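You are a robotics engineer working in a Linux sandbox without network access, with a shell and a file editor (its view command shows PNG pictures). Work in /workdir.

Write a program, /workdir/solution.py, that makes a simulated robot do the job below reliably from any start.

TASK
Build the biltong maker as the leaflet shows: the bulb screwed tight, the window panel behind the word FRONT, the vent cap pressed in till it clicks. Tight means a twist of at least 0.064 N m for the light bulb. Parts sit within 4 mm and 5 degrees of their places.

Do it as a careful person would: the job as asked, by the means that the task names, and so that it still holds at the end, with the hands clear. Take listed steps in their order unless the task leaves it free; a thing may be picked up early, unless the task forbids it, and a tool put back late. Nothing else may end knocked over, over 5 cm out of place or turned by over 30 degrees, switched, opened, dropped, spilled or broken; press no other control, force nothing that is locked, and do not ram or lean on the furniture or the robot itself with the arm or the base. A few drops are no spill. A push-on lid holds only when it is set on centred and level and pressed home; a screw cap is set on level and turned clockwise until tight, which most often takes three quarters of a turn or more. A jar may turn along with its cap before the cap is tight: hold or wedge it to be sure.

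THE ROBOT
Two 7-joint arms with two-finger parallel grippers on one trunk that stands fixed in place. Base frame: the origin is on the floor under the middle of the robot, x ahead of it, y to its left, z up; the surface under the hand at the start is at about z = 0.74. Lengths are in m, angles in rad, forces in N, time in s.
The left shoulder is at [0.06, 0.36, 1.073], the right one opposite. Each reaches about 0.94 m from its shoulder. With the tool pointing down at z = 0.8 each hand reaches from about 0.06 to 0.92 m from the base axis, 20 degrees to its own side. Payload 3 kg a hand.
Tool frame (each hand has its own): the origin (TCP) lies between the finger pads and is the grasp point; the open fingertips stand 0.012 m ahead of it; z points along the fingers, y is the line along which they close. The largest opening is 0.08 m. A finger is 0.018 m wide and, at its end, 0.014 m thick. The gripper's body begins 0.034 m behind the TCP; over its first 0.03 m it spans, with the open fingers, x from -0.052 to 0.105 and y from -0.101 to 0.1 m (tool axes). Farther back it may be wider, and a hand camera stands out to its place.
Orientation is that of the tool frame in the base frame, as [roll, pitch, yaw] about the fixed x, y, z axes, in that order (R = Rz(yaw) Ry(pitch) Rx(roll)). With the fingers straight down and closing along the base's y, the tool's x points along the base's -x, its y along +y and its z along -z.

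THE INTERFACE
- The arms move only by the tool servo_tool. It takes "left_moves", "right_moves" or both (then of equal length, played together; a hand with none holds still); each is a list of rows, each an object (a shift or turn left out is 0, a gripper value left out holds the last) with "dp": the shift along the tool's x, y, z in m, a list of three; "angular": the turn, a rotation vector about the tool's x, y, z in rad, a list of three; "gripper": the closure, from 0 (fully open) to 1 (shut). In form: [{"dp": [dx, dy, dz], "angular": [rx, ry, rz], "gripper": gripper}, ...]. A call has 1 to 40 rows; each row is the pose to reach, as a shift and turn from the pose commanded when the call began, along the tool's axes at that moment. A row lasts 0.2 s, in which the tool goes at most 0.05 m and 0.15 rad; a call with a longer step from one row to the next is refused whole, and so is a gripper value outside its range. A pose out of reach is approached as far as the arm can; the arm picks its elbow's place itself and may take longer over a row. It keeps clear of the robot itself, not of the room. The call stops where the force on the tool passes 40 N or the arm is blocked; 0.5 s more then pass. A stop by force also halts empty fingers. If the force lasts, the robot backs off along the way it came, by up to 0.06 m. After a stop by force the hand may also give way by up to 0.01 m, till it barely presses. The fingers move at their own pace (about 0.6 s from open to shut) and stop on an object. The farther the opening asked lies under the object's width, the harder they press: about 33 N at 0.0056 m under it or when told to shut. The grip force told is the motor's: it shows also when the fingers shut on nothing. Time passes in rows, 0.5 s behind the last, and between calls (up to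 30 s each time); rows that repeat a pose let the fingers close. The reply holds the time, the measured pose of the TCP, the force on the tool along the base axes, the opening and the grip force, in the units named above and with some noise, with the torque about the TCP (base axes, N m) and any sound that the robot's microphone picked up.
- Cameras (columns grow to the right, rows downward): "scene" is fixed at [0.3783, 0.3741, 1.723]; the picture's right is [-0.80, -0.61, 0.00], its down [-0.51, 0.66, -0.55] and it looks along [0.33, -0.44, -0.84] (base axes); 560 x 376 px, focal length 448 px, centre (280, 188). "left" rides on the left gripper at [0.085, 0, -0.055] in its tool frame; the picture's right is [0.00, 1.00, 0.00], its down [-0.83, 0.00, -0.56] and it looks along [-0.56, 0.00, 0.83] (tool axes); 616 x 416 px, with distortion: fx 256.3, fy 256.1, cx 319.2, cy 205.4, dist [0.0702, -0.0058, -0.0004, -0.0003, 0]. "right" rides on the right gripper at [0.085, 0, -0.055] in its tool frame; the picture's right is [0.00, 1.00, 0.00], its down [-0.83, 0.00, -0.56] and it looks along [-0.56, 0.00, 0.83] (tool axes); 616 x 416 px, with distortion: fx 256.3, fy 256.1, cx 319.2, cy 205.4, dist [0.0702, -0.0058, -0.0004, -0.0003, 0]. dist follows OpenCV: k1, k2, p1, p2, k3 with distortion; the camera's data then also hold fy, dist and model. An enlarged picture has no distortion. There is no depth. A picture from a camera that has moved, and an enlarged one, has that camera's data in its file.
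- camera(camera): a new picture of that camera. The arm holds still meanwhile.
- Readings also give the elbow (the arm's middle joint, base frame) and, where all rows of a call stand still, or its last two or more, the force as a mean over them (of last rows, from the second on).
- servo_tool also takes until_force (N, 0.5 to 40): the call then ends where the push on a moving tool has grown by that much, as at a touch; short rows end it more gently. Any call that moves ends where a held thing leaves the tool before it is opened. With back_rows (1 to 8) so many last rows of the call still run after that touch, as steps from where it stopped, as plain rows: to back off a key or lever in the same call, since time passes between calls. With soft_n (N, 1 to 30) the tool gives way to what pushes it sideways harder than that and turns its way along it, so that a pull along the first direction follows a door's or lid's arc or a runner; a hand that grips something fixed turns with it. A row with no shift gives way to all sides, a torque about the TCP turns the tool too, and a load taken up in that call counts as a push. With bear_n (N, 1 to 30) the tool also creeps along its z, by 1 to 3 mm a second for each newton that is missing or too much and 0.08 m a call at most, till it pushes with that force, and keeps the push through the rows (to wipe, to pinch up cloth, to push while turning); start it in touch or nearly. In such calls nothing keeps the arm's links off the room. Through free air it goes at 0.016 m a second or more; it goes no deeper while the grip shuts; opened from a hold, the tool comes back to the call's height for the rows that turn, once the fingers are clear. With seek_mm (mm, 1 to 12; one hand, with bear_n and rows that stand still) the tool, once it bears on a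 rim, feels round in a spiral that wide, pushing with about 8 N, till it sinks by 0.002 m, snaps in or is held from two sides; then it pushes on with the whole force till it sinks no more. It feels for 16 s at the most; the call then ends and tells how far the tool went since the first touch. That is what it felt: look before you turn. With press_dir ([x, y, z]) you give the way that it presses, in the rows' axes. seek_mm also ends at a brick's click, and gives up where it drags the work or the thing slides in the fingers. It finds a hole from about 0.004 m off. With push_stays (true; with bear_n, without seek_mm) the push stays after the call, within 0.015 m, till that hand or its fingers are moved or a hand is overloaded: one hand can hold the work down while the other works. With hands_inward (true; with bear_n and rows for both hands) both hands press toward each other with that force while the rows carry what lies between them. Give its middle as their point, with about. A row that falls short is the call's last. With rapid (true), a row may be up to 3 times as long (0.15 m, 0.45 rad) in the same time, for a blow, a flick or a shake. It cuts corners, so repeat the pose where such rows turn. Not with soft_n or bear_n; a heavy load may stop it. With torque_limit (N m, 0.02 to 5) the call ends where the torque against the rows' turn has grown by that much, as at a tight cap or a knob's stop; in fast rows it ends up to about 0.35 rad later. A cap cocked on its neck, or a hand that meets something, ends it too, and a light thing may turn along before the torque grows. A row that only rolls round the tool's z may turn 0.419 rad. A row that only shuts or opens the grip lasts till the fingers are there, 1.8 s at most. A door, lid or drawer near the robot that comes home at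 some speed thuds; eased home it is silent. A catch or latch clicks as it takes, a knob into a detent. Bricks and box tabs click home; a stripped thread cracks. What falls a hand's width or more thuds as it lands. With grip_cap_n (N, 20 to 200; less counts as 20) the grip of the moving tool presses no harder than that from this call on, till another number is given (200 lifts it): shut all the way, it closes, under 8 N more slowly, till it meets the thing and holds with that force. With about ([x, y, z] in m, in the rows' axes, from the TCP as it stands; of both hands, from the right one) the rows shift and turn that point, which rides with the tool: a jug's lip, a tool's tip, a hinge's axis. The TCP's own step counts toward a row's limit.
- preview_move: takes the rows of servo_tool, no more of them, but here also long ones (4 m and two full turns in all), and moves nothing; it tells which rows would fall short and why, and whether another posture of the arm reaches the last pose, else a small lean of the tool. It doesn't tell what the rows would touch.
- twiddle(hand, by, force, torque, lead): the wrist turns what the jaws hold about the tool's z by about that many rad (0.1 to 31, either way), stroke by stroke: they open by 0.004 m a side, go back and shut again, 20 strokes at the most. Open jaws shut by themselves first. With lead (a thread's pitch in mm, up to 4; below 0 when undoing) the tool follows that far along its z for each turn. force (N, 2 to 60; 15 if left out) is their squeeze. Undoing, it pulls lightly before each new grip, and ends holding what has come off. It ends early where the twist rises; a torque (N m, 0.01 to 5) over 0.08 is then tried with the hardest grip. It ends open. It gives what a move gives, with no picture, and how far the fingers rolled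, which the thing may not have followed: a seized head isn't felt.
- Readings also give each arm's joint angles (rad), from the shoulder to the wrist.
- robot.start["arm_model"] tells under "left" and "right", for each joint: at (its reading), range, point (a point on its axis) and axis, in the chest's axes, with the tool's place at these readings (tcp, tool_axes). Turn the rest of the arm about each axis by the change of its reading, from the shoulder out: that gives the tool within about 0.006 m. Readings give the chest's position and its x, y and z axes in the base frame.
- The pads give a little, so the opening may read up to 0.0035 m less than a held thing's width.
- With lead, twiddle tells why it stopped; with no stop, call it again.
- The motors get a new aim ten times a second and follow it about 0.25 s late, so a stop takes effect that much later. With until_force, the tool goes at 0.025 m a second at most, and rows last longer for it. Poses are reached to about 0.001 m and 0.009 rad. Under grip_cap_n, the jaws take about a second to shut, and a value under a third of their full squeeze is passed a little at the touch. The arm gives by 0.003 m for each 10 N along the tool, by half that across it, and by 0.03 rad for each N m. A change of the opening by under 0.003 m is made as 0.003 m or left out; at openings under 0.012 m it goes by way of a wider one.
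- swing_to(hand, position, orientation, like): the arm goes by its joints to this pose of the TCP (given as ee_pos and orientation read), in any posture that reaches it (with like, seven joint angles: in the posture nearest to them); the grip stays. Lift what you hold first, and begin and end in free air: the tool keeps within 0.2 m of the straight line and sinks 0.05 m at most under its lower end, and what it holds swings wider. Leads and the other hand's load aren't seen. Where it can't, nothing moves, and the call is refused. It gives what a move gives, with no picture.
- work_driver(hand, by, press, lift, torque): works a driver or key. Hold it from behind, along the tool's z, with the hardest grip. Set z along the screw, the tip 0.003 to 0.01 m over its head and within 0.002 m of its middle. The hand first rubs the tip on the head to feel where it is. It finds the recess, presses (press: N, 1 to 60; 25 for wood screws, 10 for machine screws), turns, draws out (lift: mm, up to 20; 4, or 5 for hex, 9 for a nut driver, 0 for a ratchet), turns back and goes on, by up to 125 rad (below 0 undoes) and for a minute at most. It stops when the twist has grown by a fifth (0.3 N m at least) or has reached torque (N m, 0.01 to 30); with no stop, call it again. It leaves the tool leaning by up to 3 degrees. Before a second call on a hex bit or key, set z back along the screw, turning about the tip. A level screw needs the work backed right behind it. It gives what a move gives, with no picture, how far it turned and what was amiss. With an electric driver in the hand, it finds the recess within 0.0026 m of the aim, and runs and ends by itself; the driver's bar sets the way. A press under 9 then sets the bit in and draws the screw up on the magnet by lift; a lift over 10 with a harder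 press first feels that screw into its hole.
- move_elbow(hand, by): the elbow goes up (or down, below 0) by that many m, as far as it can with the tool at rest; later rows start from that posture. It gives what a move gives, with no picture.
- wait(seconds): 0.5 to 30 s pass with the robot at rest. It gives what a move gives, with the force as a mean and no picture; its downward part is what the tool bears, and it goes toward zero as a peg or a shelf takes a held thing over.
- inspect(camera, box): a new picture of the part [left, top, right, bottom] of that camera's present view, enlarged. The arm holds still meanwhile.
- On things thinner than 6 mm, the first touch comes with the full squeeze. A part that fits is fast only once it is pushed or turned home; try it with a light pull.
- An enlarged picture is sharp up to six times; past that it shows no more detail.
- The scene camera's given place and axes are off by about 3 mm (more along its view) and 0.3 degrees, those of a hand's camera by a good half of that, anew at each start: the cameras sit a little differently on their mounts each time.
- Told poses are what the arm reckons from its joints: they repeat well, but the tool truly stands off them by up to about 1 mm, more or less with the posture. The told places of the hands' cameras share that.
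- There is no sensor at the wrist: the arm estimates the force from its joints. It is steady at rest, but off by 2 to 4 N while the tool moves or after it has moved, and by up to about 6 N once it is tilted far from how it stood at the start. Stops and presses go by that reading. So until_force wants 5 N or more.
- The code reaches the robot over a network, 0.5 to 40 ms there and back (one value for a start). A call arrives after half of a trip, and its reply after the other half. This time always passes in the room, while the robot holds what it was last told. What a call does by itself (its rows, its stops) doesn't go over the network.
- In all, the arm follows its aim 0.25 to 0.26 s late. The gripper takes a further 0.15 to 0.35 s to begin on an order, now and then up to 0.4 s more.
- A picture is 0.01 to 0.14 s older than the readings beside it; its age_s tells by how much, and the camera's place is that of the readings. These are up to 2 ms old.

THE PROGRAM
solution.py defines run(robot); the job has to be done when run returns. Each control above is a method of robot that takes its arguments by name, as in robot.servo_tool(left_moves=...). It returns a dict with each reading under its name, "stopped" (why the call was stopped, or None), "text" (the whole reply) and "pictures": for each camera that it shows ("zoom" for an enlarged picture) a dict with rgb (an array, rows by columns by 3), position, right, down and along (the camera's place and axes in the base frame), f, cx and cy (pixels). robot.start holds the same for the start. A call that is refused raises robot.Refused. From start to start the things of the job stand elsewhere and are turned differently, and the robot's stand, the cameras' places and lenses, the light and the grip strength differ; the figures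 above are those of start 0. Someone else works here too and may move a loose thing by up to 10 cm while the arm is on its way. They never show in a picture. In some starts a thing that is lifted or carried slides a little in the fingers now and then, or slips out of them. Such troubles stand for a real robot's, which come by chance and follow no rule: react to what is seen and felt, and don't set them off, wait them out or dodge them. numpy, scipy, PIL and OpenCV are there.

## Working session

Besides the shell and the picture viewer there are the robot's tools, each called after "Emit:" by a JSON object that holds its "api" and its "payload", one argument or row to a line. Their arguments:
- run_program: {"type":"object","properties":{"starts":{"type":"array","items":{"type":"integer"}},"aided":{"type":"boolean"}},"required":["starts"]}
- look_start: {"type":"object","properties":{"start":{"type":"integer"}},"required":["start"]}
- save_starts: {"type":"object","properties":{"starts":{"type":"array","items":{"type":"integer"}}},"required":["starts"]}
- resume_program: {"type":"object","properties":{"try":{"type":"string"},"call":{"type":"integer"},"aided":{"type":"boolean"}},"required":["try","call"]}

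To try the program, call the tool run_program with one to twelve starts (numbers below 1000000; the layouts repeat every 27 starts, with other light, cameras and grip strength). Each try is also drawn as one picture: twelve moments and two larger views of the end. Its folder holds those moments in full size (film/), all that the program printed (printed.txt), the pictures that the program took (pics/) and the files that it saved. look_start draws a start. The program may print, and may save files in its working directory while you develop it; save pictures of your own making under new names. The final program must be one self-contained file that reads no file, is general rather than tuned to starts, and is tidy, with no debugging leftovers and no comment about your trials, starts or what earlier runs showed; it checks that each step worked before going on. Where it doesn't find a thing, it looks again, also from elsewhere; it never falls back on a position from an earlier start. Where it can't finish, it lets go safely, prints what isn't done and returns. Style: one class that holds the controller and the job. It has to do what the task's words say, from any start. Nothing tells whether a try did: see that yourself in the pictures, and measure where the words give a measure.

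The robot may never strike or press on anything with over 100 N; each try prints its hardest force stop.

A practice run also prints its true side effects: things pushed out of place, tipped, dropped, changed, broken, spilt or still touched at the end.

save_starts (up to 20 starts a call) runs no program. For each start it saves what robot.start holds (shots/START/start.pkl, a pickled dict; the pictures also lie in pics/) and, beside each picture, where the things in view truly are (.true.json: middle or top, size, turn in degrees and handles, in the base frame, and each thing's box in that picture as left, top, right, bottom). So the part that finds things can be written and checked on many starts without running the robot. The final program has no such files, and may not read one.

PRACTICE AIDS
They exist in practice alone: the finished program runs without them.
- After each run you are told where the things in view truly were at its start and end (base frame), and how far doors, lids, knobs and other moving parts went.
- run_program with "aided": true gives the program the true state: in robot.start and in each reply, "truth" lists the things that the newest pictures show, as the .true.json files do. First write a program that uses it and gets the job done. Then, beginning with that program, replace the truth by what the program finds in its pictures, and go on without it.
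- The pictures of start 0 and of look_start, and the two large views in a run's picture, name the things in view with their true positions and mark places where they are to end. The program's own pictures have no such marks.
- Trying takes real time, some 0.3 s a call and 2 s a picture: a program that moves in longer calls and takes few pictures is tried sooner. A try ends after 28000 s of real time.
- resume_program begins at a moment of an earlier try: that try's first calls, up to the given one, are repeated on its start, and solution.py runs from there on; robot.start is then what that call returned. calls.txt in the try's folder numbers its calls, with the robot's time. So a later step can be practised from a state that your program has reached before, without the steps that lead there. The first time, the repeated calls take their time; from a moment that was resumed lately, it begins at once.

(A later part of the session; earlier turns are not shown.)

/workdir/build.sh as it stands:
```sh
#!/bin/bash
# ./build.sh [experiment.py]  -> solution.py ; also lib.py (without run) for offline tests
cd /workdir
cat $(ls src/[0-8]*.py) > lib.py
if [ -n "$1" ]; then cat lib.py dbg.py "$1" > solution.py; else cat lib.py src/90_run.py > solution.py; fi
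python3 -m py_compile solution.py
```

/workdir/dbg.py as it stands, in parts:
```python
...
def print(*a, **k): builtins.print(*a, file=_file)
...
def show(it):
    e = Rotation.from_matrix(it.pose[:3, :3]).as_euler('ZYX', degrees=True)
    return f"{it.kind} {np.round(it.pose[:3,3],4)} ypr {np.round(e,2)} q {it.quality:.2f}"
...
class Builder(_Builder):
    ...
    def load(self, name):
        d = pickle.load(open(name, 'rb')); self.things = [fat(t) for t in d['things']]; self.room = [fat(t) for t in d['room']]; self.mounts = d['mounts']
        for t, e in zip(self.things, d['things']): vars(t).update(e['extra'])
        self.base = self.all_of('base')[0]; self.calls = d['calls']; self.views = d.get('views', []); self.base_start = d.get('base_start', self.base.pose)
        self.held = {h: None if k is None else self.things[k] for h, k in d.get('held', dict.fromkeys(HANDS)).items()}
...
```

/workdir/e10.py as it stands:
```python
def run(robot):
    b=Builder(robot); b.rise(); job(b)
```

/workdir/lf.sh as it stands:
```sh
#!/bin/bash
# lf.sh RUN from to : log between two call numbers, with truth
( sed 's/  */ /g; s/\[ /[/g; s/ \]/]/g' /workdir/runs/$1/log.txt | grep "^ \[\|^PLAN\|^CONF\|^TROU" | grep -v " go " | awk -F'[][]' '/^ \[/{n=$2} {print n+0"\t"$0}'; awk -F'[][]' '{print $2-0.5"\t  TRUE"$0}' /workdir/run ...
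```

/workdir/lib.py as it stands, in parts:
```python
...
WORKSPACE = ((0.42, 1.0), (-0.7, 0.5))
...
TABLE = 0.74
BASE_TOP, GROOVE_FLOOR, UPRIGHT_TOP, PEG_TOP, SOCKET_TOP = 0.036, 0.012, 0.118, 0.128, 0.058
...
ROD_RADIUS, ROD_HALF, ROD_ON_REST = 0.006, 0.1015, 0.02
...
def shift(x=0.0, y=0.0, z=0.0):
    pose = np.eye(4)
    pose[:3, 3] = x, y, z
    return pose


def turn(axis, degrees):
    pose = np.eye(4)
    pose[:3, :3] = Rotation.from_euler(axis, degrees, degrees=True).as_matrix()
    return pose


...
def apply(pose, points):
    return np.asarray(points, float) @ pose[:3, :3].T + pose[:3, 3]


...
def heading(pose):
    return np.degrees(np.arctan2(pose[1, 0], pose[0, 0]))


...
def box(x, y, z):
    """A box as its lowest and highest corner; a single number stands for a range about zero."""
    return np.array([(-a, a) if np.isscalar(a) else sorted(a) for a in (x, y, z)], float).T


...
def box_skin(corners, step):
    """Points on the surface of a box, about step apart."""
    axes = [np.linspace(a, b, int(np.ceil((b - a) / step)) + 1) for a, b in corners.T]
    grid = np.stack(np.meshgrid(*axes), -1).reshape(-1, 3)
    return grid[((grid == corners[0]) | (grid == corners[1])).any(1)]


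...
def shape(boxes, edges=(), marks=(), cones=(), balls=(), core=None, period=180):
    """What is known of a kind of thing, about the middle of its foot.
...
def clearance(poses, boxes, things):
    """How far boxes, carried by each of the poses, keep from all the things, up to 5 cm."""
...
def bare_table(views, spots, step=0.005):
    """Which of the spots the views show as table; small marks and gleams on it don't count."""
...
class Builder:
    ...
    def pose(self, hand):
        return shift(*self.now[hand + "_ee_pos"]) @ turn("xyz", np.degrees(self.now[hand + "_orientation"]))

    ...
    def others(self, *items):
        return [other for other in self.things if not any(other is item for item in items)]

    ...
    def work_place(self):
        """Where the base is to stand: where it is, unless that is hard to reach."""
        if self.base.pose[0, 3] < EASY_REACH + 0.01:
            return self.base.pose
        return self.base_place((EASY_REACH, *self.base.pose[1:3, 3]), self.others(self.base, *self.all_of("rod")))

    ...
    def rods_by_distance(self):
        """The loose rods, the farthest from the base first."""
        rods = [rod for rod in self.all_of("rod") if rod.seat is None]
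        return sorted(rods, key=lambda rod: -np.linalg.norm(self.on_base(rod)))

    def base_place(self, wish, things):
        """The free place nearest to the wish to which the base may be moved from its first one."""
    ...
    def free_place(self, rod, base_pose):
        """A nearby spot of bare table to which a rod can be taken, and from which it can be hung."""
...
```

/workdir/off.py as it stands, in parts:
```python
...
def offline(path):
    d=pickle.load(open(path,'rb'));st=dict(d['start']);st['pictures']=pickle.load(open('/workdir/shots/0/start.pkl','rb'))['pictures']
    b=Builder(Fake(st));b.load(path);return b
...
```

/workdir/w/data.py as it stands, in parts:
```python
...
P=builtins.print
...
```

```bash
cd /workdir && ls runs | tail -3 && ./build.sh e10.py && cat > w/b1.py <<'EOF'
from data import *
b=offline('/workdir/runs/034_start85/fail1.pkl');b.views=pickle.load(open('/workdir/runs/034_start85/s1.pkl','rb'))['views']
for t in b.things: P(show(t))
P([np.round(o.shape.boxes,2).tolist() for o in b.room])
import off
rod=b.rods_by_distance()[-1];base_pose=b.work_place()
xs, ys = (np.arange(low, high, 0.02) for low, high in WORKSPACE)
places = np.array([shift(x, y, TABLE + ROD_RADIUS) @ turn("z", yaw) for x, y, yaw in product(xs, ys, (0, 90))])
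room, things = box(0.04, ROD_HALF + 0.03, ROD_RADIUS), b.others(rod)
spots = np.array([apply(place, box_skin(room, 0.02))[:, :2] for place in places])
ok=bare_table(b.views, spots).all(1) & (clearance(places, room[None], things) > 0)
P(ok.sum());P(np.round([[*p[:2,3],heading(p)] for p in places[ok]][::6],2).tolist())
try: P(b.free_place(rod,base_pose))
except RuntimeError as e: P(e)
EOF
cd w && OMP_NUM_THREADS=1 python3 b1.py 2>&1 | cut -c1-900 | awk '!/^PLAN/ || ++n<14'; grep -E "^====|^PLAN" ../runs/034_start85/log.txt | head -20
```

```text
034_start84
034_start85
035_start81
base [ 0.6971 -0.0712  0.74  ] ypr [-0.16  0.28 -0.03] q 0.67
lid [ 0.7193 -0.3594  0.74  ] ypr [-13.14  -0.     0.  ] q 0.52
holder [0.6358 0.2646 0.7399] ypr [15.41 -0.    0.  ] q 0.56
gauze [0.6567 0.1898 0.7478] ypr [15.43  0.03 -1.67] q 0.54
window [0.6427 0.2394 0.7478] ypr [15.47  0.02 -1.67] q 0.57
gauze [0.6292 0.2903 0.7478] ypr [15.56 -0.01 -1.57] q 0.56
back [0.6149 0.3394 0.7475] ypr [15.52  0.04 -1.67] q 0.43
pan [ 0.5183 -0.37    0.7399] ypr [ 6.35 -0.    0.  ] q 0.48
rest [ 0.5133 -0.0765  0.74  ] ypr [-4.31  0.   -0.  ] q 0.40
rod [ 0.4793 -0.0737  0.76  ] ypr [-4.17  0.    0.  ] q 0.45
rod [ 0.5869 -0.0133  0.746 ] ypr [ 0.52 -0.    0.  ] q 0.39
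rod [ 0.5116 -0.0761  0.76  ] ypr [-4.2  0.   0. ] q 0.35
cap [ 0.4914 -0.2228  0.74  ] ypr [ 0. -0. -0.] q 0.39
bulb [0.5239 0.0918 0.744 ] ypr [ 0. -0. -0.] q 0.58
[[[[0.4, -2.0, 0.0], [2.0, 2.0, 0.74]]], [[[-1.0, 0.58, 0.0], [2.0, 2.0, 2.0]], [[1.15, -0.07, 0.0], [2.0, 0.03, 0.84]], [[1.17, -0.07, 0.0], [2.0, 0.03, 0.94]], [[1.19, -0.07, 0.0], [2.0, 0.03, 1.02]], [[0.87, -0.17, 0.0], [2.0, -0.07, 0.84]], [[0.89, -0.17, 0.0], [2.0, -0.07, 0.94]], [[0.91, -0.17, 0.0], [2.0, -0.07, 1.02]], [[0.87, -0.27, 0.0], [2.0, -0.17, 0.84]], [[0.89, -0.27, 0.0], [2.0, -0.17, 0.94]], [[0.91, -0.27, 0.0], [2.0, -0.17, 1.02]], [[0.87, -0.37, 0.0], [2.0, -0.27, 0.84]], [[0.89, -0.37, 0.0], [2.0, -0.27, 0.94]], [[0.91, -0.37, 0.0], [2.0, -0.27, 1.02]], [[0.86, -0.47, 0.0], [2.0, -0.37, 0.84]], [[0.88, -0.47, 0.0], [2.0, -0.37, 0.94]], [[0.9, -0.47, 0.0], [2.0, -0.37, 1.02]], [[0.86, -0.57, 0.0], [2.0, -0.47, 0.84]], [[0.88, -0.57, 0.0], [2.0, -0.47, 0.94]], [[0.9, -0.57, 0.0], [2.0, -0.47, 1.02]], [[0.99, -0.67, 0.0], [2.0, -0.57, 0.84]], [[1.01, -0.67, 0.0], [2.0, 
258
[[0.58, -0.66, 90.0], [0.58, -0.54, 90.0], [0.6, -0.58, 90.0], [0.62, -0.62, 90.0], [0.64, -0.66, 90.0], [0.64, 0.48, 90.0], [0.66, -0.56, 90.0], [0.68, -0.56, 90.0], [0.7, -0.56, 90.0], [0.74, -0.64, 90.0], [0.76, -0.6, 90.0], [0.8, -0.64, 90.0], [0.84, -0.64, 90.0], [0.88, -0.64, 90.0], [0.9, 0.02, 0.0], [0.9, 0.44, 0.0], [0.92, 0.08, 0.0], [0.92, 0.44, 0.0], [0.94, 0.02, 0.0], [0.94, 0.08, 0.0], [0.94, 0.16, 0.0], [0.94, 0.28, 0.0], [0.94, 0.36, 90.0], [0.96, -0.06, 90.0], [0.96, 0.04, 0.0], [0.96, 0.1, 0.0], [0.96, 0.2, 0.0], [0.96, 0.32, 0.0], [0.96, 0.38, 90.0], [0.96, 0.44, 90.0], [0.98, -0.02, 90.0], [0.98, 0.06, 0.0], [0.98, 0.12, 0.0], [0.98, 0.24, 0.0], [0.98, 0.34, 90.0], [0.98, 0.4, 90.0], [1.0, -0.06, 90.0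], [1.0, 0.04, 0.0], [1.0, 0.1, 0.0], [1.0, 0.16, 0.0], [1.0, 0.22, 0.0], [1.0, 0.34, 0.0], [1.0, 0.4, 0.0]]
PLAN rod cost 0.23 right [0, 0, 8, -90, 0, 0] spin 180 cpu 0.6
PLAN rod cost 103.56 right [-1, -30, 8, 90, -10, 0] spin 180 cpu 0.6
PLAN rod cost 0.23 right [0, 0, 8, -90, 0, 0] spin 180 cpu 0.5
PLAN rod cost 103.56 right [-1, -30, 8, 90, -10, 0] spin 180 cpu 0.6
PLAN rod cost 0.23 right [0, 0, 8, -90, 0, 0] spin 180 cpu 0.5
PLAN rod cost 103.56 right [-1, -30, 8, 90, -10, 0] spin 180 cpu 0.6
PLAN rod cost 0.23 right [0, 0, 8, -90, 0, 0] spin 180 cpu 0.5
PLAN rod cost 103.56 right [-1, -30, 8, 90, -10, 0] spin 180 cpu 0.6
PLAN rod cost 0.23 right [0, 0, 8, -90, 0, 0] spin 180 cpu 0.5
PLAN rod cost 103.56 right [-1, -30, 8, 90, -10, 0] spin 180 cpu 0.6
PLAN rod cost 0.23 right [0, 0, 8, -90, 0, 0] spin 180 cpu 0.5
PLAN rod cost 103.56 right [-1, -30, 8, 90, -10, 0] spin 180 cpu 0.6
PLAN rod cost 0.23 right [0, 0, 8, -90, 0, 0] spin 180 cpu 0.5
there is no way to get a rod from beside the base
==== s0 call 25 t=42
==== survey
PLAN rod cost 0.00 left [0, 0, 4, -90, 0, 0] spin 0 cpu 0.7
PLAN rod cost 104.18 left [-1, 60, 8, -90, 10, 0] spin 0 cpu 0.8
PLAN rod cost 0.00 left [0, 0, 4, -90, 0, 0] spin 0 cpu 0.6
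PLAN base cost 0.00 left [0, 66, 106, 0, 0, 0] spin 0 cpu 0.0
==== s1 call 39 t=71
==== clear
PLAN rod cost 0.00 right [0, 0, 4, 90, 0, 0] spin 0 cpu 0.5
==== s2 call 39 t=71
==== room0
PLAN rod cost 0.16 right [-1, 0, 4, 90, -10, 0] spin 0 cpu 0.5
==== s3 call 39 t=71
==== room1
PLAN rod cost 211.38 left [-1, 60, 8, -90, 10, 0] spin 0 cpu 0.6
PLAN rod cost 0.23 right [0, 0, 8, -90, 0, 0] spin 180 cpu 0.5
PLAN rod cost 103.56 right [-1, -30, 8, 90, -10, 0] spin 180 cpu 0.5
PLAN rod cost 0.23 right [0, 0, 8, -90, 0, 0] spin 180 cpu 0.5
PLAN rod cost 103.56 right [-1, -30, 8, 90, -10, 0] spin 180 cpu 0.6
PLAN rod cost 0.23 right [0, 0, 8, -90, 0, 0] spin 180 cpu 0.5
```

```bash
cd /workdir && ./lf.sh 034_start78 66 92 | cut -c1-170; echo; ./lf.sh 034_start84 66 90 | cut -c1-170; python3 - <<'EOF'
import glob,re,collections,numpy as np
D=collections.defaultdict(list)
for f in sorted(glob.glob('runs/034_start*/log.txt')):
    last=None
    for l in open(f):
        m=re.match(r'\s*\[(\d+)\] fit\d+ (\w+) .* q (\S+) moved \[(.*?)\]mm \[(.*?)\]',l)
        if m: last=(m[2],float(m[3]),np.linalg.norm(np.array(m[4].split()+m[5].split(),float)))
        if 'GRIP' in l: D[last[0]].append(last[1:])
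for k,v in D.items():
    v=np.array(v);print(k,len(v),'pre-close q',np.percentile(v[:,0],[0,10,50]).round(2),'moved',np.percentile(v[:,1],[50,90,100]).round(1))
EOF
```

```text
 [66] twiddle right: STOP=the twist at the wrist rose to the torque asked for F=[0.7, 0.1, -0.7] w=0.0662 ['fingers rolled: 1.117'
  TRUE[69] light bulb [0.694, -0.12, 0.815] yaw -107.0 tilt 0
 [70] fit8 bulb [0.695 -0.12 0.7785] ypr [0.13 -0.11 0.02] q 0.58
 [70] fit8 base [0.6945 -0.1199 0.7398] ypr [0.38 0. 0.01] q 0.71
CONFIRM bulb True [0.5 -0.1 -0.4]mm [0.01 -0.11 -0.25]deg q 0.58
PLAN pan cost 0.00 right [-50, 0, 18, 90, 0, 0] spin 0 cpu 0.0
 [73] fit9 pan [0.5661 -0.5503 0.7399] ypr [4.05 0. 0.] q 0.63
  TRUE[77] drip pan [0.505, -0.497, 0.749] yaw 94.0 tilt 0
 [77] fit10 pan [0.5753 -0.5496 0.74] ypr [2.87 0. 0.] q 0.18
TROUBLE [79] the fingers didn't get round the pan
PLAN pan cost 0.00 right [50, 0, 18, -90, 0, 0] spin 180 cpu 0.0
 [91] fit11 pan [0.5061 -0.4983 0.74] ypr [3.77 -0. -0.] q 0.59

 [66] twiddle right: STOP=None F=[1.1, -0.6, -0.4] w=0.0648 ['fingers rolled: 17.453', 'strokes: 7']
 [67] twiddle right: STOP=the twist at the wrist rose to the torque asked for F=[-0.2, -0.4, 0.8] w=0.0648 ['fingers rolled: 1.239
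  TRUE[70] light bulb [0.695, -0.12, 0.815] yaw -92.0 tilt 0
 [71] fit8 bulb [0.6942 -0.12 0.7788] ypr [-0.01 0.21 -0.27] q 0.60
 [71] fit8 base [0.694 -0.1197 0.7402] ypr [-0.11 -0.01 0.02] q 0.67
CONFIRM bulb True [0.2 -0.3 -0.4]mm [-0.29 0.21 0.1]deg q 0.60
PLAN pan cost 0.00 right [50, 0, 18, -90, 0, 0] spin 180 cpu 0.0
 [74] fit9 pan [0.533 -0.416 0.74] ypr [-7.64 -0. 0.] q 0.12
TROUBLE [74] the pan is not where it was seen
PLAN pan cost 0.00 right [50, 0, 18, -90, 0, 0] spin 180 cpu 0.0
 [86] fit10 pan [0.5025 -0.5016 0.74] ypr [-8.49 -0. -0.] q 0.57
 [90] fit11 pan [0.5027 -0.5016 0.74] ypr [-8.41 -0. -0.] q 0.56
rod 48 pre-close q [0.5  0.56 0.63] moved [0.6 1.  1.4]
bulb 11 pre-close q [0.49 0.5  0.57] moved [0.3 0.6 0.6]
pan 14 pre-close q [0.12 0.29 0.6 ] moved [0.3 4.6 9.3]
back 13 pre-close q [0.41 0.43 0.54] moved [0.4 1.3 2.4]
window 11 pre-close q [0.54 0.55 0.59] moved [0.1 0.2 0.2]
gauze 28 pre-close q [0.41 0.49 0.54] moved [0.7 1.4 4.8]
lid 10 pre-close q [0.61 0.61 0.68] moved [0.3 0.5 0.6]
cap 10 pre-close q [0.42 0.44 0.48] moved [0.4 0.8 1. ]
base 1 pre-close q [0.64 0.64 0.64] moved [0.1 0.1 0.1]
```

```bash
cd /workdir && W=230 ./lf.sh 034_start85 24 40; grep -h "fit. base\|fit.. base" runs/034_start85/log.txt | head -5 | cut -c1-170; cat > w/b2.py <<'EOF'
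from data import *
b=offline('/workdir/runs/034_start85/s0.pkl')
P(b.base.pose[:3,3], b.base_place(b.base_start[:3, 3] + (0.025, 0, 0), b.others(b.base))[:3,3])
for dx in (0,.01,.02,.025,.03,.04):
    pl=shift(dx)@b.base_start
    P(dx,[(t.kind,round(1e3*clearance(pl[None], box(0.085, 0.125, (0.001, BASE_TOP))[None], [t])[0])) for t in b.others(b.base) if clearance(pl[None], box(0.085, 0.125, (0.001, BASE_TOP))[None], [t])[0]<.04])
EOF
cd w; python3 b2.py
```

```text
 [25] fit2 holder [0.6358 0.2646 0.7399] ypr [15.41 -0. 0.] q 0.56
PLAN rod cost 0.00 left [0, 0, 4, -90, 0, 0] spin 0 cpu 0.7
PLAN rod cost 104.18 left [-1, 60, 8, -90, 10, 0] spin 0 cpu 0.8
PLAN rod cost 0.00 left [0, 0, 4, -90, 0, 0] spin 0 cpu 0.6
PLAN base cost 0.00 left [0, 66, 106, 0, 0, 0] spin 0 cpu 0.0
 [27] fit3 base [0.6944 -0.0705 0.7399] ypr [0.1 -0. 0.01] q 0.64
 [31] fit4 base [0.6945 -0.0705 0.7399] ypr [0.07 -0. 0.01] q 0.64
 [32] GRIP base w 0.012 f 29.0
 [33] servo_tool left: STOP=row 4 (left hand):  w F=[5.8, 0.2, 0.9] w=0.012 []
  TRUE[37] grooved base [0.698, -0.07, 0.804] yaw -90.0 tilt 0
 [39] fit5 base [0.6971 -0.0712 0.74] ypr [-0.16 0.28 -0.03] q 0.67
PLAN rod cost 0.00 right [0, 0, 4, 90, 0, 0] spin 0 cpu 0.5
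PLAN rod cost 0.16 right [-1, 0, 4, 90, -10, 0] spin 0 cpu 0.5
PLAN rod cost 211.38 left [-1, 60, 8, -90, 10, 0] spin 0 cpu 0.6
PLAN rod cost 0.23 right [0, 0, 8, -90, 0, 0] spin 180 cpu 0.5
PLAN rod cost 103.56 right [-1, -30, 8, 90, -10, 0] spin 180 cpu 0.5
PLAN rod cost 0.23 right [0, 0, 8, -90, 0, 0] spin 180 cpu 0.5
PLAN rod cost 103.56 right [-1, -30, 8, 90, -10, 0] spin 180 cpu 0.6
PLAN rod cost 0.23 right [0, 0, 8, -90, 0, 0] spin 180 cpu 0.5
PLAN rod cost 103.56 right [-1, -30, 8, 90, -10, 0] spin 180 cpu 0.5
PLAN rod cost 0.23 right [0, 0, 8, -90, 0, 0] spin 180 cpu 0.4
PLAN rod cost 103.56 right [-1, -30, 8, 90, -10, 0] spin 180 cpu 0.6
PLAN rod cost 0.23 right [0, 0, 8, -90, 0, 0] spin 180 cpu 0.5
PLAN rod cost 103.56 right [-1, -30, 8, 90, -10, 0] spin 180 cpu 0.6
PLAN rod cost 0.23 right [0, 0, 8, -90, 0, 0] spin 180 cpu 0.5
PLAN rod cost 103.56 right [-1, -30, 8, 90, -10, 0] spin 180 cpu 0.6
PLAN rod cost 0.23 right [0, 0, 8, -90, 0, 0] spin 180 cpu 0.6
PLAN rod cost 103.56 right [-1, -30, 8, 90, -10, 0] spin 180 cpu 0.5
PLAN rod cost 0.23 right [0, 0, 8, -90, 0, 0] spin 180 cpu 0.5
PLAN rod cost 103.56 right [-1, -30, 8, 90, -10, 0] spin 180 cpu 0.6
PLAN rod cost 0.23 right [0, 0, 8, -90, 0, 0] spin 180 cpu 0.5
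PLAN rod cost 103.56 right [-1, -30, 8, 90, -10, 0] spin 180 cpu 0.7
PLAN rod cost 0.23 right [0, 0, 8, -90, 0, 0] spin 180 cpu 0.5
PLAN rod cost 103.56 right [-1, -30, 8, 90, -10, 0] spin 180 cpu 0.6
PLAN rod cost 0.23 right [0, 0, 8, -90, 0, 0] spin 180 cpu 0.5
PLAN rod cost 103.56 right [-1, -30, 8, 90, -10, 0] spin 180 cpu 0.6
PLAN rod cost 0.23 right [0, 0, 8, -90, 0, 0] spin 180 cpu 0.5
PLAN rod cost 103.56 right [-1, -30, 8, 90, -10, 0] spin 180 cpu 0.6
PLAN rod cost 0.23 right [0, 0, 8, -90, 0, 0] spin 180 cpu 0.5
PLAN rod cost 103.56 right [-1, -30, 8, 90, -10, 0] spin 180 cpu 0.7
PLAN rod cost 0.23 right [0, 0, 8, -90, 0, 0] spin 180 cpu 0.5
PLAN rod cost 103.56 right [-1, -30, 8, 90, -10, 0] spin 180 cpu 0.5
PLAN rod cost 0.23 right [0, 0, 8, -90, 0, 0] spin 180 cpu 0.6
PLAN rod cost 103.56 right [-1, -30, 8, 90, -10, 0] spin 180 cpu 0.6
PLAN rod cost 0.23 right [0, 0, 8, -90, 0, 0] spin 180 cpu 0.5
PLAN rod cost 103.56 right [-1, -30, 8, 90, -10, 0] spin 180 cpu 0.5
PLAN rod cost 0.23 right [0, 0, 8, -90, 0, 0] spin 180 cpu 0.5
PLAN rod cost 103.56 right [-1, -30, 8, 90, -10, 0] spin 180 cpu 0.5
PLAN rod cost 0.23 right [0, 0, 8, -90, 0, 0] spin 180 cpu 0.5
PLAN rod cost 103.56 right [-1, -30, 8, 90, -10, 0] spin 180 cpu 0.5
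PLAN rod cost 0.26 right [0, 0, 8, -90, 0, 0] spin 180 cpu 0.5
PLAN rod cost 103.56 right [-1, -30, 8, 90, -10, 0] spin 180 cpu 0.6
PLAN rod cost 0.23 right [0, 0, 8, -90, 0, 0] spin 180 cpu 0.5
PLAN rod cost 103.56 right [-1, -30, 8, 90, -10, 0] spin 180 cpu 0.5
PLAN rod cost 0.41 right [0, 30, 8, -90, 0, 0] spin 180 cpu 0.4
PLAN rod cost 103.56 right [-1, -30, 8, 90, -10, 0] spin 180 cpu 0.6
PLAN rod cost 0.51 right [0, 30, 8, -90, 0, 0] spin 180 cpu 0.5
PLAN rod cost 103.65 right [-1, -30, 8, 90, -10, 0] spin 180 cpu 0.5
PLAN rod cost 0.60 right [0, 60, 8, -90, 0, 0] spin 180 cpu 0.5
PLAN rod cost 103.74 right [-1, -60, 8, 90, -10, 0] spin 180 cpu 0.5
PLAN rod cost 102.74 left [0, 0, 8, -90, 0, 0] spin 0 cpu 0.5
PLAN rod cost 0.71 right [0, 60, 8, -90, 0, 0] spin 180 cpu 0.6
PLAN rod cost 103.86 right [-1, -60, 8, 90, -10, 0] spin 180 cpu 0.5
PLAN rod cost 1.25 right [0, 60, 8, -90, 0, 0] spin 180 cpu 0.5
PLAN rod cost 103.93 right [-1, -90, 8, 90, -10, 0] spin 180 cpu 0.5
PLAN rod cost 102.22 right [0, 60, 8, -90, 0, 0] spin 180 cpu 0.5
PLAN rod cost 209.59 right [0, 60, 8, -90, 0, 0] spin 180 cpu 0.5
PLAN rod cost 226.43 left [0, 60, 8, -90, 0, 0] spin 0 cpu 0.5
PLAN rod cost 218.53 left [0, 60, 8, -90, 0, 0] spin 0 cpu 0.5
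TROUBLE [39] there is no way to get a rod from beside the base
PLAN rod cost 211.38 left [-1, 60, 8, -90, 10, 0] spin 0 cpu 0.5
PLAN rod cost 0.23 right [0, 0, 8, -90, 0, 0] spin 180 cpu 0.4
PLAN rod cost 103.56 right [-1, -30, 8, 90, -10, 0] spin 180 cpu 0.5
PLAN rod cost 0.23 right [0, 0, 8, -90, 0, 0] spin 180 cpu 0.4
PLAN rod cost 103.56 right [-1, -30, 8, 90, -10, 0] spin 180 cpu 0.5
PLAN rod cost 0.23 right [0, 0, 8, -90, 0, 0] spin 180 cpu 0.4
PLAN rod cost 103.56 right [-1, -30, 8, 90, -10, 0] spin 180 cpu 0.5
PLAN rod cost 0.23 right [0, 0, 8, -90, 0, 0] spin 180 cpu 0.4
PLAN rod cost 103.56 right [-1, -30, 8, 90, -10, 0] spin 180 cpu 0.5
PLAN rod cost 0.23 right [0, 0, 8, -90, 0, 0] spin 180 cpu 0.4
PLAN rod cost 103.56 right [-1, -30, 8, 90, -10, 0] spin 180 cpu 0.5
PLAN rod cost 0.23 right [0, 0, 8, -90, 0, 0] spin 180 cpu 0.5
PLAN rod cost 103.56 right [-1, -30, 8, 90, -10, 0] spin 180 cpu 0.5
PLAN rod cost 0.23 right [0, 0, 8, -90, 0, 0] spin 180 cpu 0.4
PLAN rod cost 103.56 right [-1, -30, 8, 90, -10, 0] spin 180 cpu 0.5
PLAN rod cost 0.23 right [0, 0, 8, -90, 0, 0] spin 180 cpu 0.4
PLAN rod cost 103.56 right [-1, -30, 8, 90, -10, 0] spin 180 cpu 0.5
PLAN rod cost 0.23 right [0, 0, 8, -90, 0, 0] spin 180 cpu 0.4
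PLAN rod cost 103.56 right [-1, -30, 8, 90, -10, 0] spin 180 cpu 0.5
PLAN rod cost 0.23 right [0, 0, 8, -90, 0, 0] spin 180 cpu 0.4
PLAN rod cost 103.56 right [-1, -30, 8, 90, -10, 0] spin 180 cpu 0.5
PLAN rod cost 0.23 right [0, 0, 8, -90, 0, 0] spin 180 cpu 0.4
PLAN rod cost 103.56 right [-1, -30, 8, 90, -10, 0] spin 180 cpu 0.5
PLAN rod cost 0.23 right [0, 0, 8, -90, 0, 0] spin 180 cpu 0.4
PLAN rod cost 103.56 right [-1, -30, 8, 90, -10, 0] spin 180 cpu 0.5
PLAN rod cost 0.23 right [0, 0, 8, -90, 0, 0] spin 180 cpu 0.5
PLAN rod cost 103.56 right [-1, -30, 8, 90, -10, 0] spin 180 cpu 0.5
PLAN rod cost 0.23 right [0, 0, 8, -90, 0, 0] spin 180 cpu 0.4
PLAN rod cost 103.56 right [-1, -30, 8, 90, -10, 0] spin 180 cpu 0.5
PLAN rod cost 0.23 right [0, 0, 8, -90, 0, 0] spin 180 cpu 0.5
PLAN rod cost 103.56 right [-1, -30, 8, 90, -10, 0] spin 180 cpu 0.5
PLAN rod cost 0.23 right [0, 0, 8, -90, 0, 0] spin 180 cpu 0.4
PLAN rod cost 103.56 right [-1, -30, 8, 90, -10, 0] spin 180 cpu 0.5
PLAN rod cost 0.23 right [0, 0, 8, -90, 0, 0] spin 180 cpu 0.4
PLAN rod cost 103.56 right [-1, -30, 8, 90, -10, 0] spin 180 cpu 0.5
PLAN rod cost 0.23 right [0, 0, 8, -90, 0, 0] spin 180 cpu 0.4
PLAN rod cost 103.56 right [-1, -30, 8, 90, -10, 0] spin 180 cpu 0.5
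PLAN rod cost 0.26 right [0, 0, 8, -90, 0, 0] spin 180 cpu 0.4
PLAN rod cost 103.56 right [-1, -30, 8, 90, -10, 0] spin 180 cpu 0.5
PLAN rod cost 0.23 right [0, 0, 8, -90, 0, 0] spin 180 cpu 0.4
PLAN rod cost 103.56 right [-1, -30, 8, 90, -10, 0] spin 180 cpu 0.5
PLAN rod cost 0.41 right [0, 30, 8, -90, 0, 0] spin 180 cpu 0.4
PLAN rod cost 103.56 right [-1, -30, 8, 90, -10, 0] spin 180 cpu 0.5
PLAN rod cost 0.51 right [0, 30, 8, -90, 0, 0] spin 180 cpu 0.5
PLAN rod cost 103.65 right [-1, -30, 8, 90, -10, 0] spin 180 cpu 0.4
PLAN rod cost 0.60 right [0, 60, 8, -90, 0, 0] spin 180 cpu 0.4
PLAN rod cost 103.74 right [-1, -60, 8, 90, -10, 0] spin 180 cpu 0.4
PLAN rod cost 102.74 left [0, 0, 8, -90, 0, 0] spin 0 cpu 0.5
PLAN rod cost 0.71 right [0, 60, 8, -90, 0, 0] spin 180 cpu 0.4
PLAN rod cost 103.86 right [-1, -60, 8, 90, -10, 0] spin 180 cpu 0.4
PLAN rod cost 1.25 right [0, 60, 8, -90, 0, 0] spin 180 cpu 0.4
PLAN rod cost 103.93 right [-1, -90, 8, 90, -10, 0] spin 180 cpu 0.5
PLAN rod cost 102.22 right [0, 60, 8, -90, 0, 0] spin 180 cpu 0.4
PLAN rod cost 209.59 right [0, 60, 8, -90, 0, 0] spin 180 cpu 0.4
PLAN rod cost 226.47 left [0, 60, 8, -90, 0, 0] spin 0 cpu 0.4
PLAN rod cost 218.57 left [0, 60, 8, -90, 0, 0] spin 0 cpu 0.5
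TROUBLE [50] there is no way to get a rod from beside the base
PLAN rod cost 211.38 left [-1, 60, 8, -90, 10, 0] spin 0 cpu 0.5
PLAN rod cost 0.23 right [0, 0, 8, -90, 0, 0] spin 180 cpu 0.4
PLAN rod cost 103.56 right [-1, -30, 8, 90, -10, 0] spin 180 cpu 0.5
PLAN rod cost 0.23 right [0, 0, 8, -90, 0, 0] spin 180 cpu 0.4
PLAN rod cost 103.56 right [-1, -30, 8, 90, -10, 0] spin 180 cpu 0.5
PLAN rod cost 0.23 right [0, 0, 8, -90, 0, 0] spin 180 cpu 0.4
PLAN rod cost 103.56 right [-1, -30, 8, 90, -10, 0] spin 180 cpu 0.5
PLAN rod cost 0.23 right [0, 0, 8, -90, 0, 0] spin 180 cpu 0.5
PLAN rod cost 103.56 right [-1, -30, 8, 90, -10, 0] spin 180 cpu 0.5
PLAN rod cost 0.23 right [0, 0, 8, -90, 0, 0] spin 180 cpu 0.4
PLAN rod cost 103.56 right [-1, -30, 8, 90, -10, 0] spin 180 cpu 0.5
PLAN rod cost 0.23 right [0, 0, 8, -90, 0, 0] spin 180 cpu 0.4
PLAN rod cost 103.56 right [-1, -30, 8, 90, -10, 0] spin 180 cpu 0.5
PLAN rod cost 0.23 right [0, 0, 8, -90, 0, 0] spin 180 cpu 0.4
PLAN rod cost 103.56 right [-1, -30, 8, 90, -10, 0] spin 180 cpu 0.4
PLAN rod cost 0.23 right [0, 0, 8, -90, 0, 0] spin 180 cpu 0.4
PLAN rod cost 103.56 right [-1, -30, 8, 90, -10, 0] spin 180 cpu 0.5
PLAN rod cost 0.23 right [0, 0, 8, -90, 0, 0] spin 180 cpu 0.4
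PLAN rod cost 103.56 right [-1, -30, 8, 90, -10, 0] spin 180 cpu 0.5
PLAN rod cost 0.23 right [0, 0, 8, -90, 0, 0] spin 180 cpu 0.4
PLAN rod cost 103.56 right [-1, -30, 8, 90, -10, 0] spin 180 cpu 0.5
PLAN rod cost 0.23 right [0, 0, 8, -90, 0, 0] spin 180 cpu 0.5
PLAN rod cost 103.56 right [-1, -30, 8, 90, -10, 0] spin 180 cpu 0.5
PLAN rod cost 0.23 right [0, 0, 8, -90, 0, 0] spin 180 cpu 0.4
PLAN rod cost 103.56 right [-1, -30, 8, 90, -10, 0] spin 180 cpu 0.5
PLAN rod cost 0.23 right [0, 0, 8, -90, 0, 0] spin 180 cpu 0.4
PLAN rod cost 103.56 right [-1, -30, 8, 90, -10, 0] spin 180 cpu 0.5
PLAN rod cost 0.23 right [0, 0, 8, -90, 0, 0] spin 180 cpu 0.4
PLAN rod cost 103.56 right [-1, -30, 8, 90, -10, 0] spin 180 cpu 0.5
PLAN rod cost 0.23 right [0, 0, 8, -90, 0, 0] spin 180 cpu 0.4
PLAN rod cost 103.56 right [-1, -30, 8, 90, -10, 0] spin 180 cpu 0.5
PLAN rod cost 0.23 right [0, 0, 8, -90, 0, 0] spin 180 cpu 0.4
PLAN rod cost 103.56 right [-1, -30, 8, 90, -10, 0] spin 180 cpu 0.5
PLAN rod cost 0.23 right [0, 0, 8, -90, 0, 0] spin 180 cpu 0.4
PLAN rod cost 103.56 right [-1, -30, 8, 90, -10, 0] spin 180 cpu 0.5
PLAN rod cost 0.23 right [0, 0, 8, -90, 0, 0] spin 180 cpu 0.5
PLAN rod cost 103.56 right [-1, -30, 8, 90, -10, 0] spin 180 cpu 0.5
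PLAN rod cost 0.26 right [0, 0, 8, -90, 0, 0] spin 180 cpu 0.4
PLAN rod cost 103.56 right [-1, -30, 8, 90, -10, 0] spin 180 cpu 0.5
PLAN rod cost 0.23 right [0, 0, 8, -90, 0, 0] spin 180 cpu 0.4
PLAN rod cost 103.56 right [-1, -30, 8, 90, -10, 0] spin 180 cpu 0.5
PLAN rod cost 0.41 right [0, 30, 8, -90, 0, 0] spin 180 cpu 0.5
PLAN rod cost 103.56 right [-1, -30, 8, 90, -10, 0] spin 180 cpu 0.4
PLAN rod cost 0.51 right [0, 30, 8, -90, 0, 0] spin 180 cpu 0.4
PLAN rod cost 103.65 right [-1, -30, 8, 90, -10, 0] spin 180 cpu 0.4
PLAN rod cost 0.60 right [0, 60, 8, -90, 0, 0] spin 180 cpu 0.4
PLAN rod cost 103.74 right [-1, -60, 8, 90, -10, 0] spin 180 cpu 0.5
PLAN rod cost 102.74 left [0, 0, 8, -90, 0, 0] spin 0 cpu 0.4
PLAN rod cost 0.71 right [0, 60, 8, -90, 0, 0] spin 180 cpu 0.4
PLAN rod cost 103.86 right [-1, -60, 8, 90, -10, 0] spin 180 cpu 0.4
PLAN rod cost 1.25 right [0, 60, 8, -90, 0, 0] spin 180 cpu 0.4
PLAN rod cost 103.93 right [-1, -90, 8, 90, -10, 0] spin 180 cpu 0.4
PLAN rod cost 102.22 right [0, 60, 8, -90, 0, 0] spin 180 cpu 0.4
PLAN rod cost 209.59 right [0, 60, 8, -90, 0, 0] spin 180 cpu 0.4
PLAN rod cost 226.51 left [0, 60, 8, -90, 0, 0] spin 0 cpu 0.5
PLAN rod cost 218.60 left [0, 60, 8, -90, 0, 0] spin 0 cpu 0.4
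TROUBLE [61] there is no way to get a rod from beside the base
PLAN rod cost 211.38 left [-1, 60, 8, -90, 10, 0] spin 0 cpu 0.5
PLAN rod cost 0.23 right [0, 0, 8, -90, 0, 0] spin 180 cpu 0.5
PLAN rod cost 103.56 right [-1, -30, 8, 90, -10, 0] spin 180 cpu 0.6
PLAN rod cost 0.23 right [0, 0, 8, -90, 0, 0] spin 180 cpu 0.6
PLAN rod cost 103.56 right [-1, -30, 8, 90, -10, 0] spin 180 cpu 0.5
PLAN rod cost 0.23 right [0, 0, 8, -90, 0, 0] spin 180 cpu 0.5
PLAN rod cost 103.56 right [-1, -30, 8, 90, -10, 0] spin 180 cpu 0.5
PLAN rod cost 0.23 right [0, 0, 8, -90, 0, 0] spin 180 cpu 0.5
PLAN rod cost 103.56 right [-1, -30, 8, 90, -10, 0] spin 180 cpu 0.5
PLAN rod cost 0.23 right [0, 0, 8, -90, 0, 0] spin 180 cpu 0.4
PLAN rod cost 103.56 right [-1, -30, 8, 90, -10, 0] spin 180 cpu 0.5
PLAN rod cost 0.23 right [0, 0, 8, -90, 0, 0] spin 180 cpu 0.5
PLAN rod cost 103.56 right [-1, -30, 8, 90, -10, 0] spin 180 cpu 0.5
PLAN rod cost 0.23 right [0, 0, 8, -90, 0, 0] spin 180 cpu 0.5
PLAN rod cost 103.56 right [-1, -30, 8, 90, -10, 0] spin 180 cpu 0.5
PLAN rod cost 0.23 right [0, 0, 8, -90, 0, 0] spin 180 cpu 0.5
PLAN rod cost 103.56 right [-1, -30, 8, 90, -10, 0] spin 180 cpu 0.5
PLAN rod cost 0.23 right [0, 0, 8, -90, 0, 0] spin 180 cpu 0.4
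PLAN rod cost 103.56 right [-1, -30, 8, 90, -10, 0] spin 180 cpu 0.5
PLAN rod cost 0.23 right [0, 0, 8, -90, 0, 0] spin 180 cpu 0.5
PLAN rod cost 103.56 right [-1, -30, 8, 90, -10, 0] spin 180 cpu 0.5
PLAN rod cost 0.23 right [0, 0, 8, -90, 0, 0] spin 180 cpu 0.5
PLAN rod cost 103.56 right [-1, -30, 8, 90, -10, 0] spin 180 cpu 0.5
PLAN rod cost 0.23 right [0, 0, 8, -90, 0, 0] spin 180 cpu 0.5
PLAN rod cost 103.56 right [-1, -30, 8, 90, -10, 0] spin 180 cpu 0.5
PLAN rod cost 0.23 right [0, 0, 8, -90, 0, 0] spin 180 cpu 0.4
PLAN rod cost 103.56 right [-1, -30, 8, 90, -10, 0] spin 180 cpu 0.5
PLAN rod cost 0.23 right [0, 0, 8, -90, 0, 0] spin 180 cpu 0.4
PLAN rod cost 103.56 right [-1, -30, 8, 90, -10, 0] spin 180 cpu 0.5
PLAN rod cost 0.23 right [0, 0, 8, -90, 0, 0] spin 180 cpu 0.4
PLAN rod cost 103.56 right [-1, -30, 8, 90, -10, 0] spin 180 cpu 0.5
PLAN rod cost 0.23 right [0, 0, 8, -90, 0, 0] spin 180 cpu 0.5
PLAN rod cost 103.56 right [-1, -30, 8, 90, -10, 0] spin 180 cpu 0.5
PLAN rod cost 0.23 right [0, 0, 8, -90, 0, 0] spin 180 cpu 0.4
PLAN rod cost 103.56 right [-1, -30, 8, 90, -10, 0] spin 180 cpu 0.5
PLAN rod cost 0.23 right [0, 0, 8, -90, 0, 0] spin 180 cpu 0.5
PLAN rod cost 103.56 right [-1, -30, 8, 90, -10, 0] spin 180 cpu 0.5
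PLAN rod cost 0.26 right [0, 0, 8, -90, 0, 0] spin 180 cpu 0.5
PLAN rod cost 103.56 right [-1, -30, 8, 90, -10, 0] spin 180 cpu 0.5
PLAN rod cost 0.23 right [0, 0, 8, -90, 0, 0] spin 180 cpu 0.5
PLAN rod cost 103.56 right [-1, -30, 8, 90, -10, 0] spin 180 cpu 0.5
PLAN rod cost 0.41 right [0, 30, 8, -90, 0, 0] spin 180 cpu 0.5
PLAN rod cost 103.56 right [-1, -30, 8, 90, -10, 0] spin 180 cpu 0.5
PLAN rod cost 0.51 right [0, 30, 8, -90, 0, 0] spin 180 cpu 0.5
PLAN rod cost 103.65 right [-1, -30, 8, 90, -10, 0] spin 180 cpu 0.5
PLAN rod cost 0.60 right [0, 60, 8, -90, 0, 0] spin 180 cpu 0.5
PLAN rod cost 103.74 right [-1, -60, 8, 90, -10, 0] spin 180 cpu 0.5
PLAN rod cost 102.74 left [0, 0, 8, -90, 0, 0] spin 0 cpu 0.5
PLAN rod cost 0.71 right [0, 60, 8, -90, 0, 0] spin 180 cpu 0.5
PLAN rod cost 103.86 right [-1, -60, 8, 90, -10, 0] spin 180 cpu 0.5
PLAN rod cost 1.25 right [0, 60, 8, -90, 0, 0] spin 180 cpu 0.5
PLAN rod cost 103.93 right [-1, -90, 8, 90, -10, 0] spin 180 cpu 0.6
PLAN rod cost 102.22 right [0, 60, 8, -90, 0, 0] spin 180 cpu 0.5
PLAN rod cost 209.59 right [0, 60, 8, -90, 0, 0] spin 180 cpu 0.5
PLAN rod cost 226.44 left [0, 60, 8, -90, 0, 0] spin 0 cpu 0.5
PLAN rod cost 218.54 left [0, 60, 8, -90, 0, 0] spin 0 cpu 0.5
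TROUBLE [72] there is no way to get a rod from beside the base
PLAN rod cost 211.38 left [-1, 60, 8, -90, 10, 0] spin 0 cpu 0.5
PLAN rod cost 0.23 right [0, 0, 8, -90, 0, 0] spin 180 cpu 0.6
PLAN rod cost 103.56 right [-1, -30, 8, 90, -10, 0] spin 180 cpu 0.5
PLAN rod cost 0.23 right [0, 0, 8, -90, 0, 0] spin 180 cpu 0.5
PLAN rod cost 103.56 right [-1, -30, 8, 90, -10, 0] spin 180 cpu 0.5
PLAN rod cost 0.23 right [0, 0, 8, -90, 0, 0] spin 180 cpu 0.5
PLAN rod cost 103.56 right [-1, -30, 8, 90, -10, 0] spin 180 cpu 0.5
PLAN rod cost 0.23 right [0, 0, 8, -90, 0, 0] spin 180 cpu 0.5
PLAN rod cost 103.56 right [-1, -30, 8, 90, -10, 0] spin 180 cpu 0.6
PLAN rod cost 0.23 right [0, 0, 8, -90, 0, 0] spin 180 cpu 0.5
PLAN rod cost 103.56 right [-1, -30, 8, 90, -10, 0] spin 180 cpu 0.6
PLAN rod cost 0.23 right [0, 0, 8, -90, 0, 0] spin 180 cpu 0.5
PLAN rod cost 103.56 right [-1, -30, 8, 90, -10, 0] spin 180 cpu 0.5
PLAN rod cost 0.23 right [0, 0, 8, -90, 0, 0] spin 180 cpu 0.5
PLAN rod cost 103.56 right [-1, -30, 8, 90, -10, 0] spin 180 cpu 0.5
PLAN rod cost 0.23 right [0, 0, 8, -90, 0, 0] spin 180 cpu 0.4
PLAN rod cost 103.56 right [-1, -30, 8, 90, -10, 0] spin 180 cpu 0.5
PLAN rod cost 0.23 right [0, 0, 8, -90, 0, 0] spin 180 cpu 0.5
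PLAN rod cost 103.56 right [-1, -30, 8, 90, -10, 0] spin 180 cpu 0.5
PLAN rod cost 0.23 right [0, 0, 8, -90, 0, 0] spin 180 cpu 0.5
PLAN rod cost 103.56 right [-1, -30, 8, 90, -10, 0] spin 180 cpu 0.5
PLAN rod cost 0.23 right [0, 0, 8, -90, 0, 0] spin 180 cpu 0.5
PLAN rod cost 103.56 right [-1, -30, 8, 90, -10, 0] spin 180 cpu 0.6
PLAN rod cost 0.23 right [0, 0, 8, -90, 0, 0] spin 180 cpu 0.4
PLAN rod cost 103.56 right [-1, -30, 8, 90, -10, 0] spin 180 cpu 0.5
PLAN rod cost 0.23 right [0, 0, 8, -90, 0, 0] spin 180 cpu 0.5
PLAN rod cost 103.56 right [-1, -30, 8, 90, -10, 0] spin 180 cpu 0.5
PLAN rod cost 0.23 right [0, 0, 8, -90, 0, 0] spin 180 cpu 0.4
PLAN rod cost 103.56 right [-1, -30, 8, 90, -10, 0] spin 180 cpu 0.5
PLAN rod cost 0.23 right [0, 0, 8, -90, 0, 0] spin 180 cpu 0.4
PLAN rod cost 103.56 right [-1, -30, 8, 90, -10, 0] spin 180 cpu 0.5
PLAN rod cost 0.23 right [0, 0, 8, -90, 0, 0] spin 180 cpu 0.5
PLAN rod cost 103.56 right [-1, -30, 8, 90, -10, 0] spin 180 cpu 0.5
PLAN rod cost 0.23 right [0, 0, 8, -90, 0, 0] spin 180 cpu 0.4
PLAN rod cost 103.56 right [-1, -30, 8, 90, -10, 0] spin 180 cpu 0.5
PLAN rod cost 0.23 right [0, 0, 8, -90, 0, 0] spin 180 cpu 0.5
PLAN rod cost 103.56 right [-1, -30, 8, 90, -10, 0] spin 180 cpu 0.5
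PLAN rod cost 0.26 right [0, 0, 8, -90, 0, 0] spin 180 cpu 0.5
PLAN rod cost 103.56 right [-1, -30, 8, 90, -10, 0] spin 180 cpu 0.5
PLAN rod cost 0.23 right [0, 0, 8, -90, 0, 0] spin 180 cpu 0.5
PLAN rod cost 103.56 right [-1, -30, 8, 90, -10, 0] spin 180 cpu 0.5
PLAN rod cost 0.41 right [0, 30, 8, -90, 0, 0] spin 180 cpu 0.6
PLAN rod cost 103.56 right [-1, -30, 8, 90, -10, 0] spin 180 cpu 0.5
PLAN rod cost 0.51 right [0, 30, 8, -90, 0, 0] spin 180 cpu 0.4
PLAN rod cost 103.65 right [-1, -30, 8, 90, -10, 0] spin 180 cpu 0.6
PLAN rod cost 0.60 right [0, 60, 8, -90, 0, 0] spin 180 cpu 0.5
PLAN rod cost 103.74 right [-1, -60, 8, 90, -10, 0] spin 180 cpu 0.5
PLAN rod cost 102.74 left [0, 0, 8, -90, 0, 0] spin 0 cpu 0.5
PLAN rod cost 0.71 right [0, 60, 8, -90, 0, 0] spin 180 cpu 0.4
PLAN rod cost 103.86 right [-1, -60, 8, 90, -10, 0] spin 180 cpu 0.5
PLAN rod cost 1.25 right [0, 60, 8, -90, 0, 0] spin 180 cpu 0.4
PLAN rod cost 103.93 right [-1, -90, 8, 90, -10, 0] spin 180 cpu 0.5
PLAN rod cost 102.22 right [0, 60, 8, -90, 0, 0] spin 180 cpu 0.4
PLAN rod cost 209.59 right [0, 60, 8, -90, 0, 0] spin 180 cpu 0.5
PLAN rod cost 226.45 left [0, 60, 8, -90, 0, 0] spin 0 cpu 0.5
PLAN rod cost 218.54 left [0, 60, 8, -90, 0, 0] spin 0 cpu 0.5
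TROUBLE [83] there is no way to get a rod from beside the base
  [21] fit1 base [ 0.6942 -0.07    0.7399] ypr [ 0.07 -0.    0.01] q 0.71 moved [ 0.2 -2.  -0. ]mm [ 0.01 -0.    0.03]deg
  [27] fit3 base [ 0.6944 -0.0705  0.7399] ypr [ 0.1  -0.    0.01] q 0.64 moved [ 0.2 -0.5 -0. ]mm [ 0.   -0.    0.03]deg
  [31] fit4 base [ 0.6945 -0.0705  0.7399] ypr [ 0.07 -0.    0.01] q 0.64 moved [ 0.1  0.  -0. ]mm [ 0.   -0.   -0.02]deg
  [39] fit5 base [ 0.6971 -0.0712  0.74  ] ypr [-0.16  0.28 -0.03] q 0.67 moved [ 1.  -0.5  0. ]mm [ 0.   -0.01  0.05]deg
[ 0.694169   -0.07001543  0.73986071] [ 0.718169   -0.07001543  0.73986071]
0 [('lid', 23), ('rod', 17)]
0.01 [('lid', 23), ('rod', 27)]
0.02 [('lid', 23), ('rod', 37)]
0.025 [('lid', 23)]
0.03 [('lid', 23)]
0.04 [('lid', 23)]
```

```bash
cd /workdir && sed -i 's/| grep -v " go " |/| grep -v " go \\|^PLAN rod" |/' lf.sh && for f in runs/03[0124]_start*/log.txt runs/02[5-9]*/log.txt; do grep -A12 "^PLAN base" $f | grep -E "PLAN base|STOP|fit.* base" | head -4 | sed 's/  */ /g; s/ypr.*//; s/stopped in //; s/the force on the tool changed by as much as//; s/cpu.*//' | tr '\n' '|' | cut -c1-260 | sed "s#^#$(echo $f | cut -c6-16) #" | grep .; done
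```

```text
031_start58 PLAN base cost 0.00 left [0, 66, 106, 0, 0, 0] spin 0 | [27] fit3 base [ 0.6952 -0.0706 0.7408] | [38] fit4 base [ 0.7156 -0.0714 0.7405] |
031_start60 PLAN base cost 0.15 left [0, 66, 106, 0, 0, 0] spin 0 | [62] fit5 base [0.795 0.0296 0.7414] | [73] fit6 base [0.7752 0.0295 0.7414] |
031_start61 PLAN base cost 0.00 right [0, -66, 106, 0, 0, 0] spin 0 | [59] fit5 base [ 0.796 -0.0701 0.7388] | [70] fit6 base [ 0.7762 -0.0701 0.7384] |
032_start63 PLAN base cost 0.00 right [0, -66, 106, 0, 0, 0] spin 0 | [57] fit5 base [ 0.7947 -0.0711 0.74 ] | [68] fit6 base [ 0.7838 -0.0746 0.7402] |
032_start65 PLAN base cost 0.13 left [0, 66, 106, 0, 0, 0] spin 0 | [60] fit5 base [0.794 0.03 0.7402] | [71] fit6 base [0.7762 0.0318 0.7401] |
032_start69 PLAN base cost 0.00 right [0, -66, 106, 0, 0, 0] spin 0 | [73] fit6 base [ 0.7962 -0.1204 0.7398] | [84] fit7 base [ 0.7715 -0.122 0.7397] |
034_start85 PLAN base cost 0.00 left [0, 66, 106, 0, 0, 0] spin 0 | [27] fit3 base [ 0.6944 -0.0705 0.7399] | [31] fit4 base [ 0.6945 -0.0705 0.7399] | [33] servo_tool left: STOP=row 4 (left hand):  w F=[5.8, 0.2, 0.9] w=0.012 []|
```

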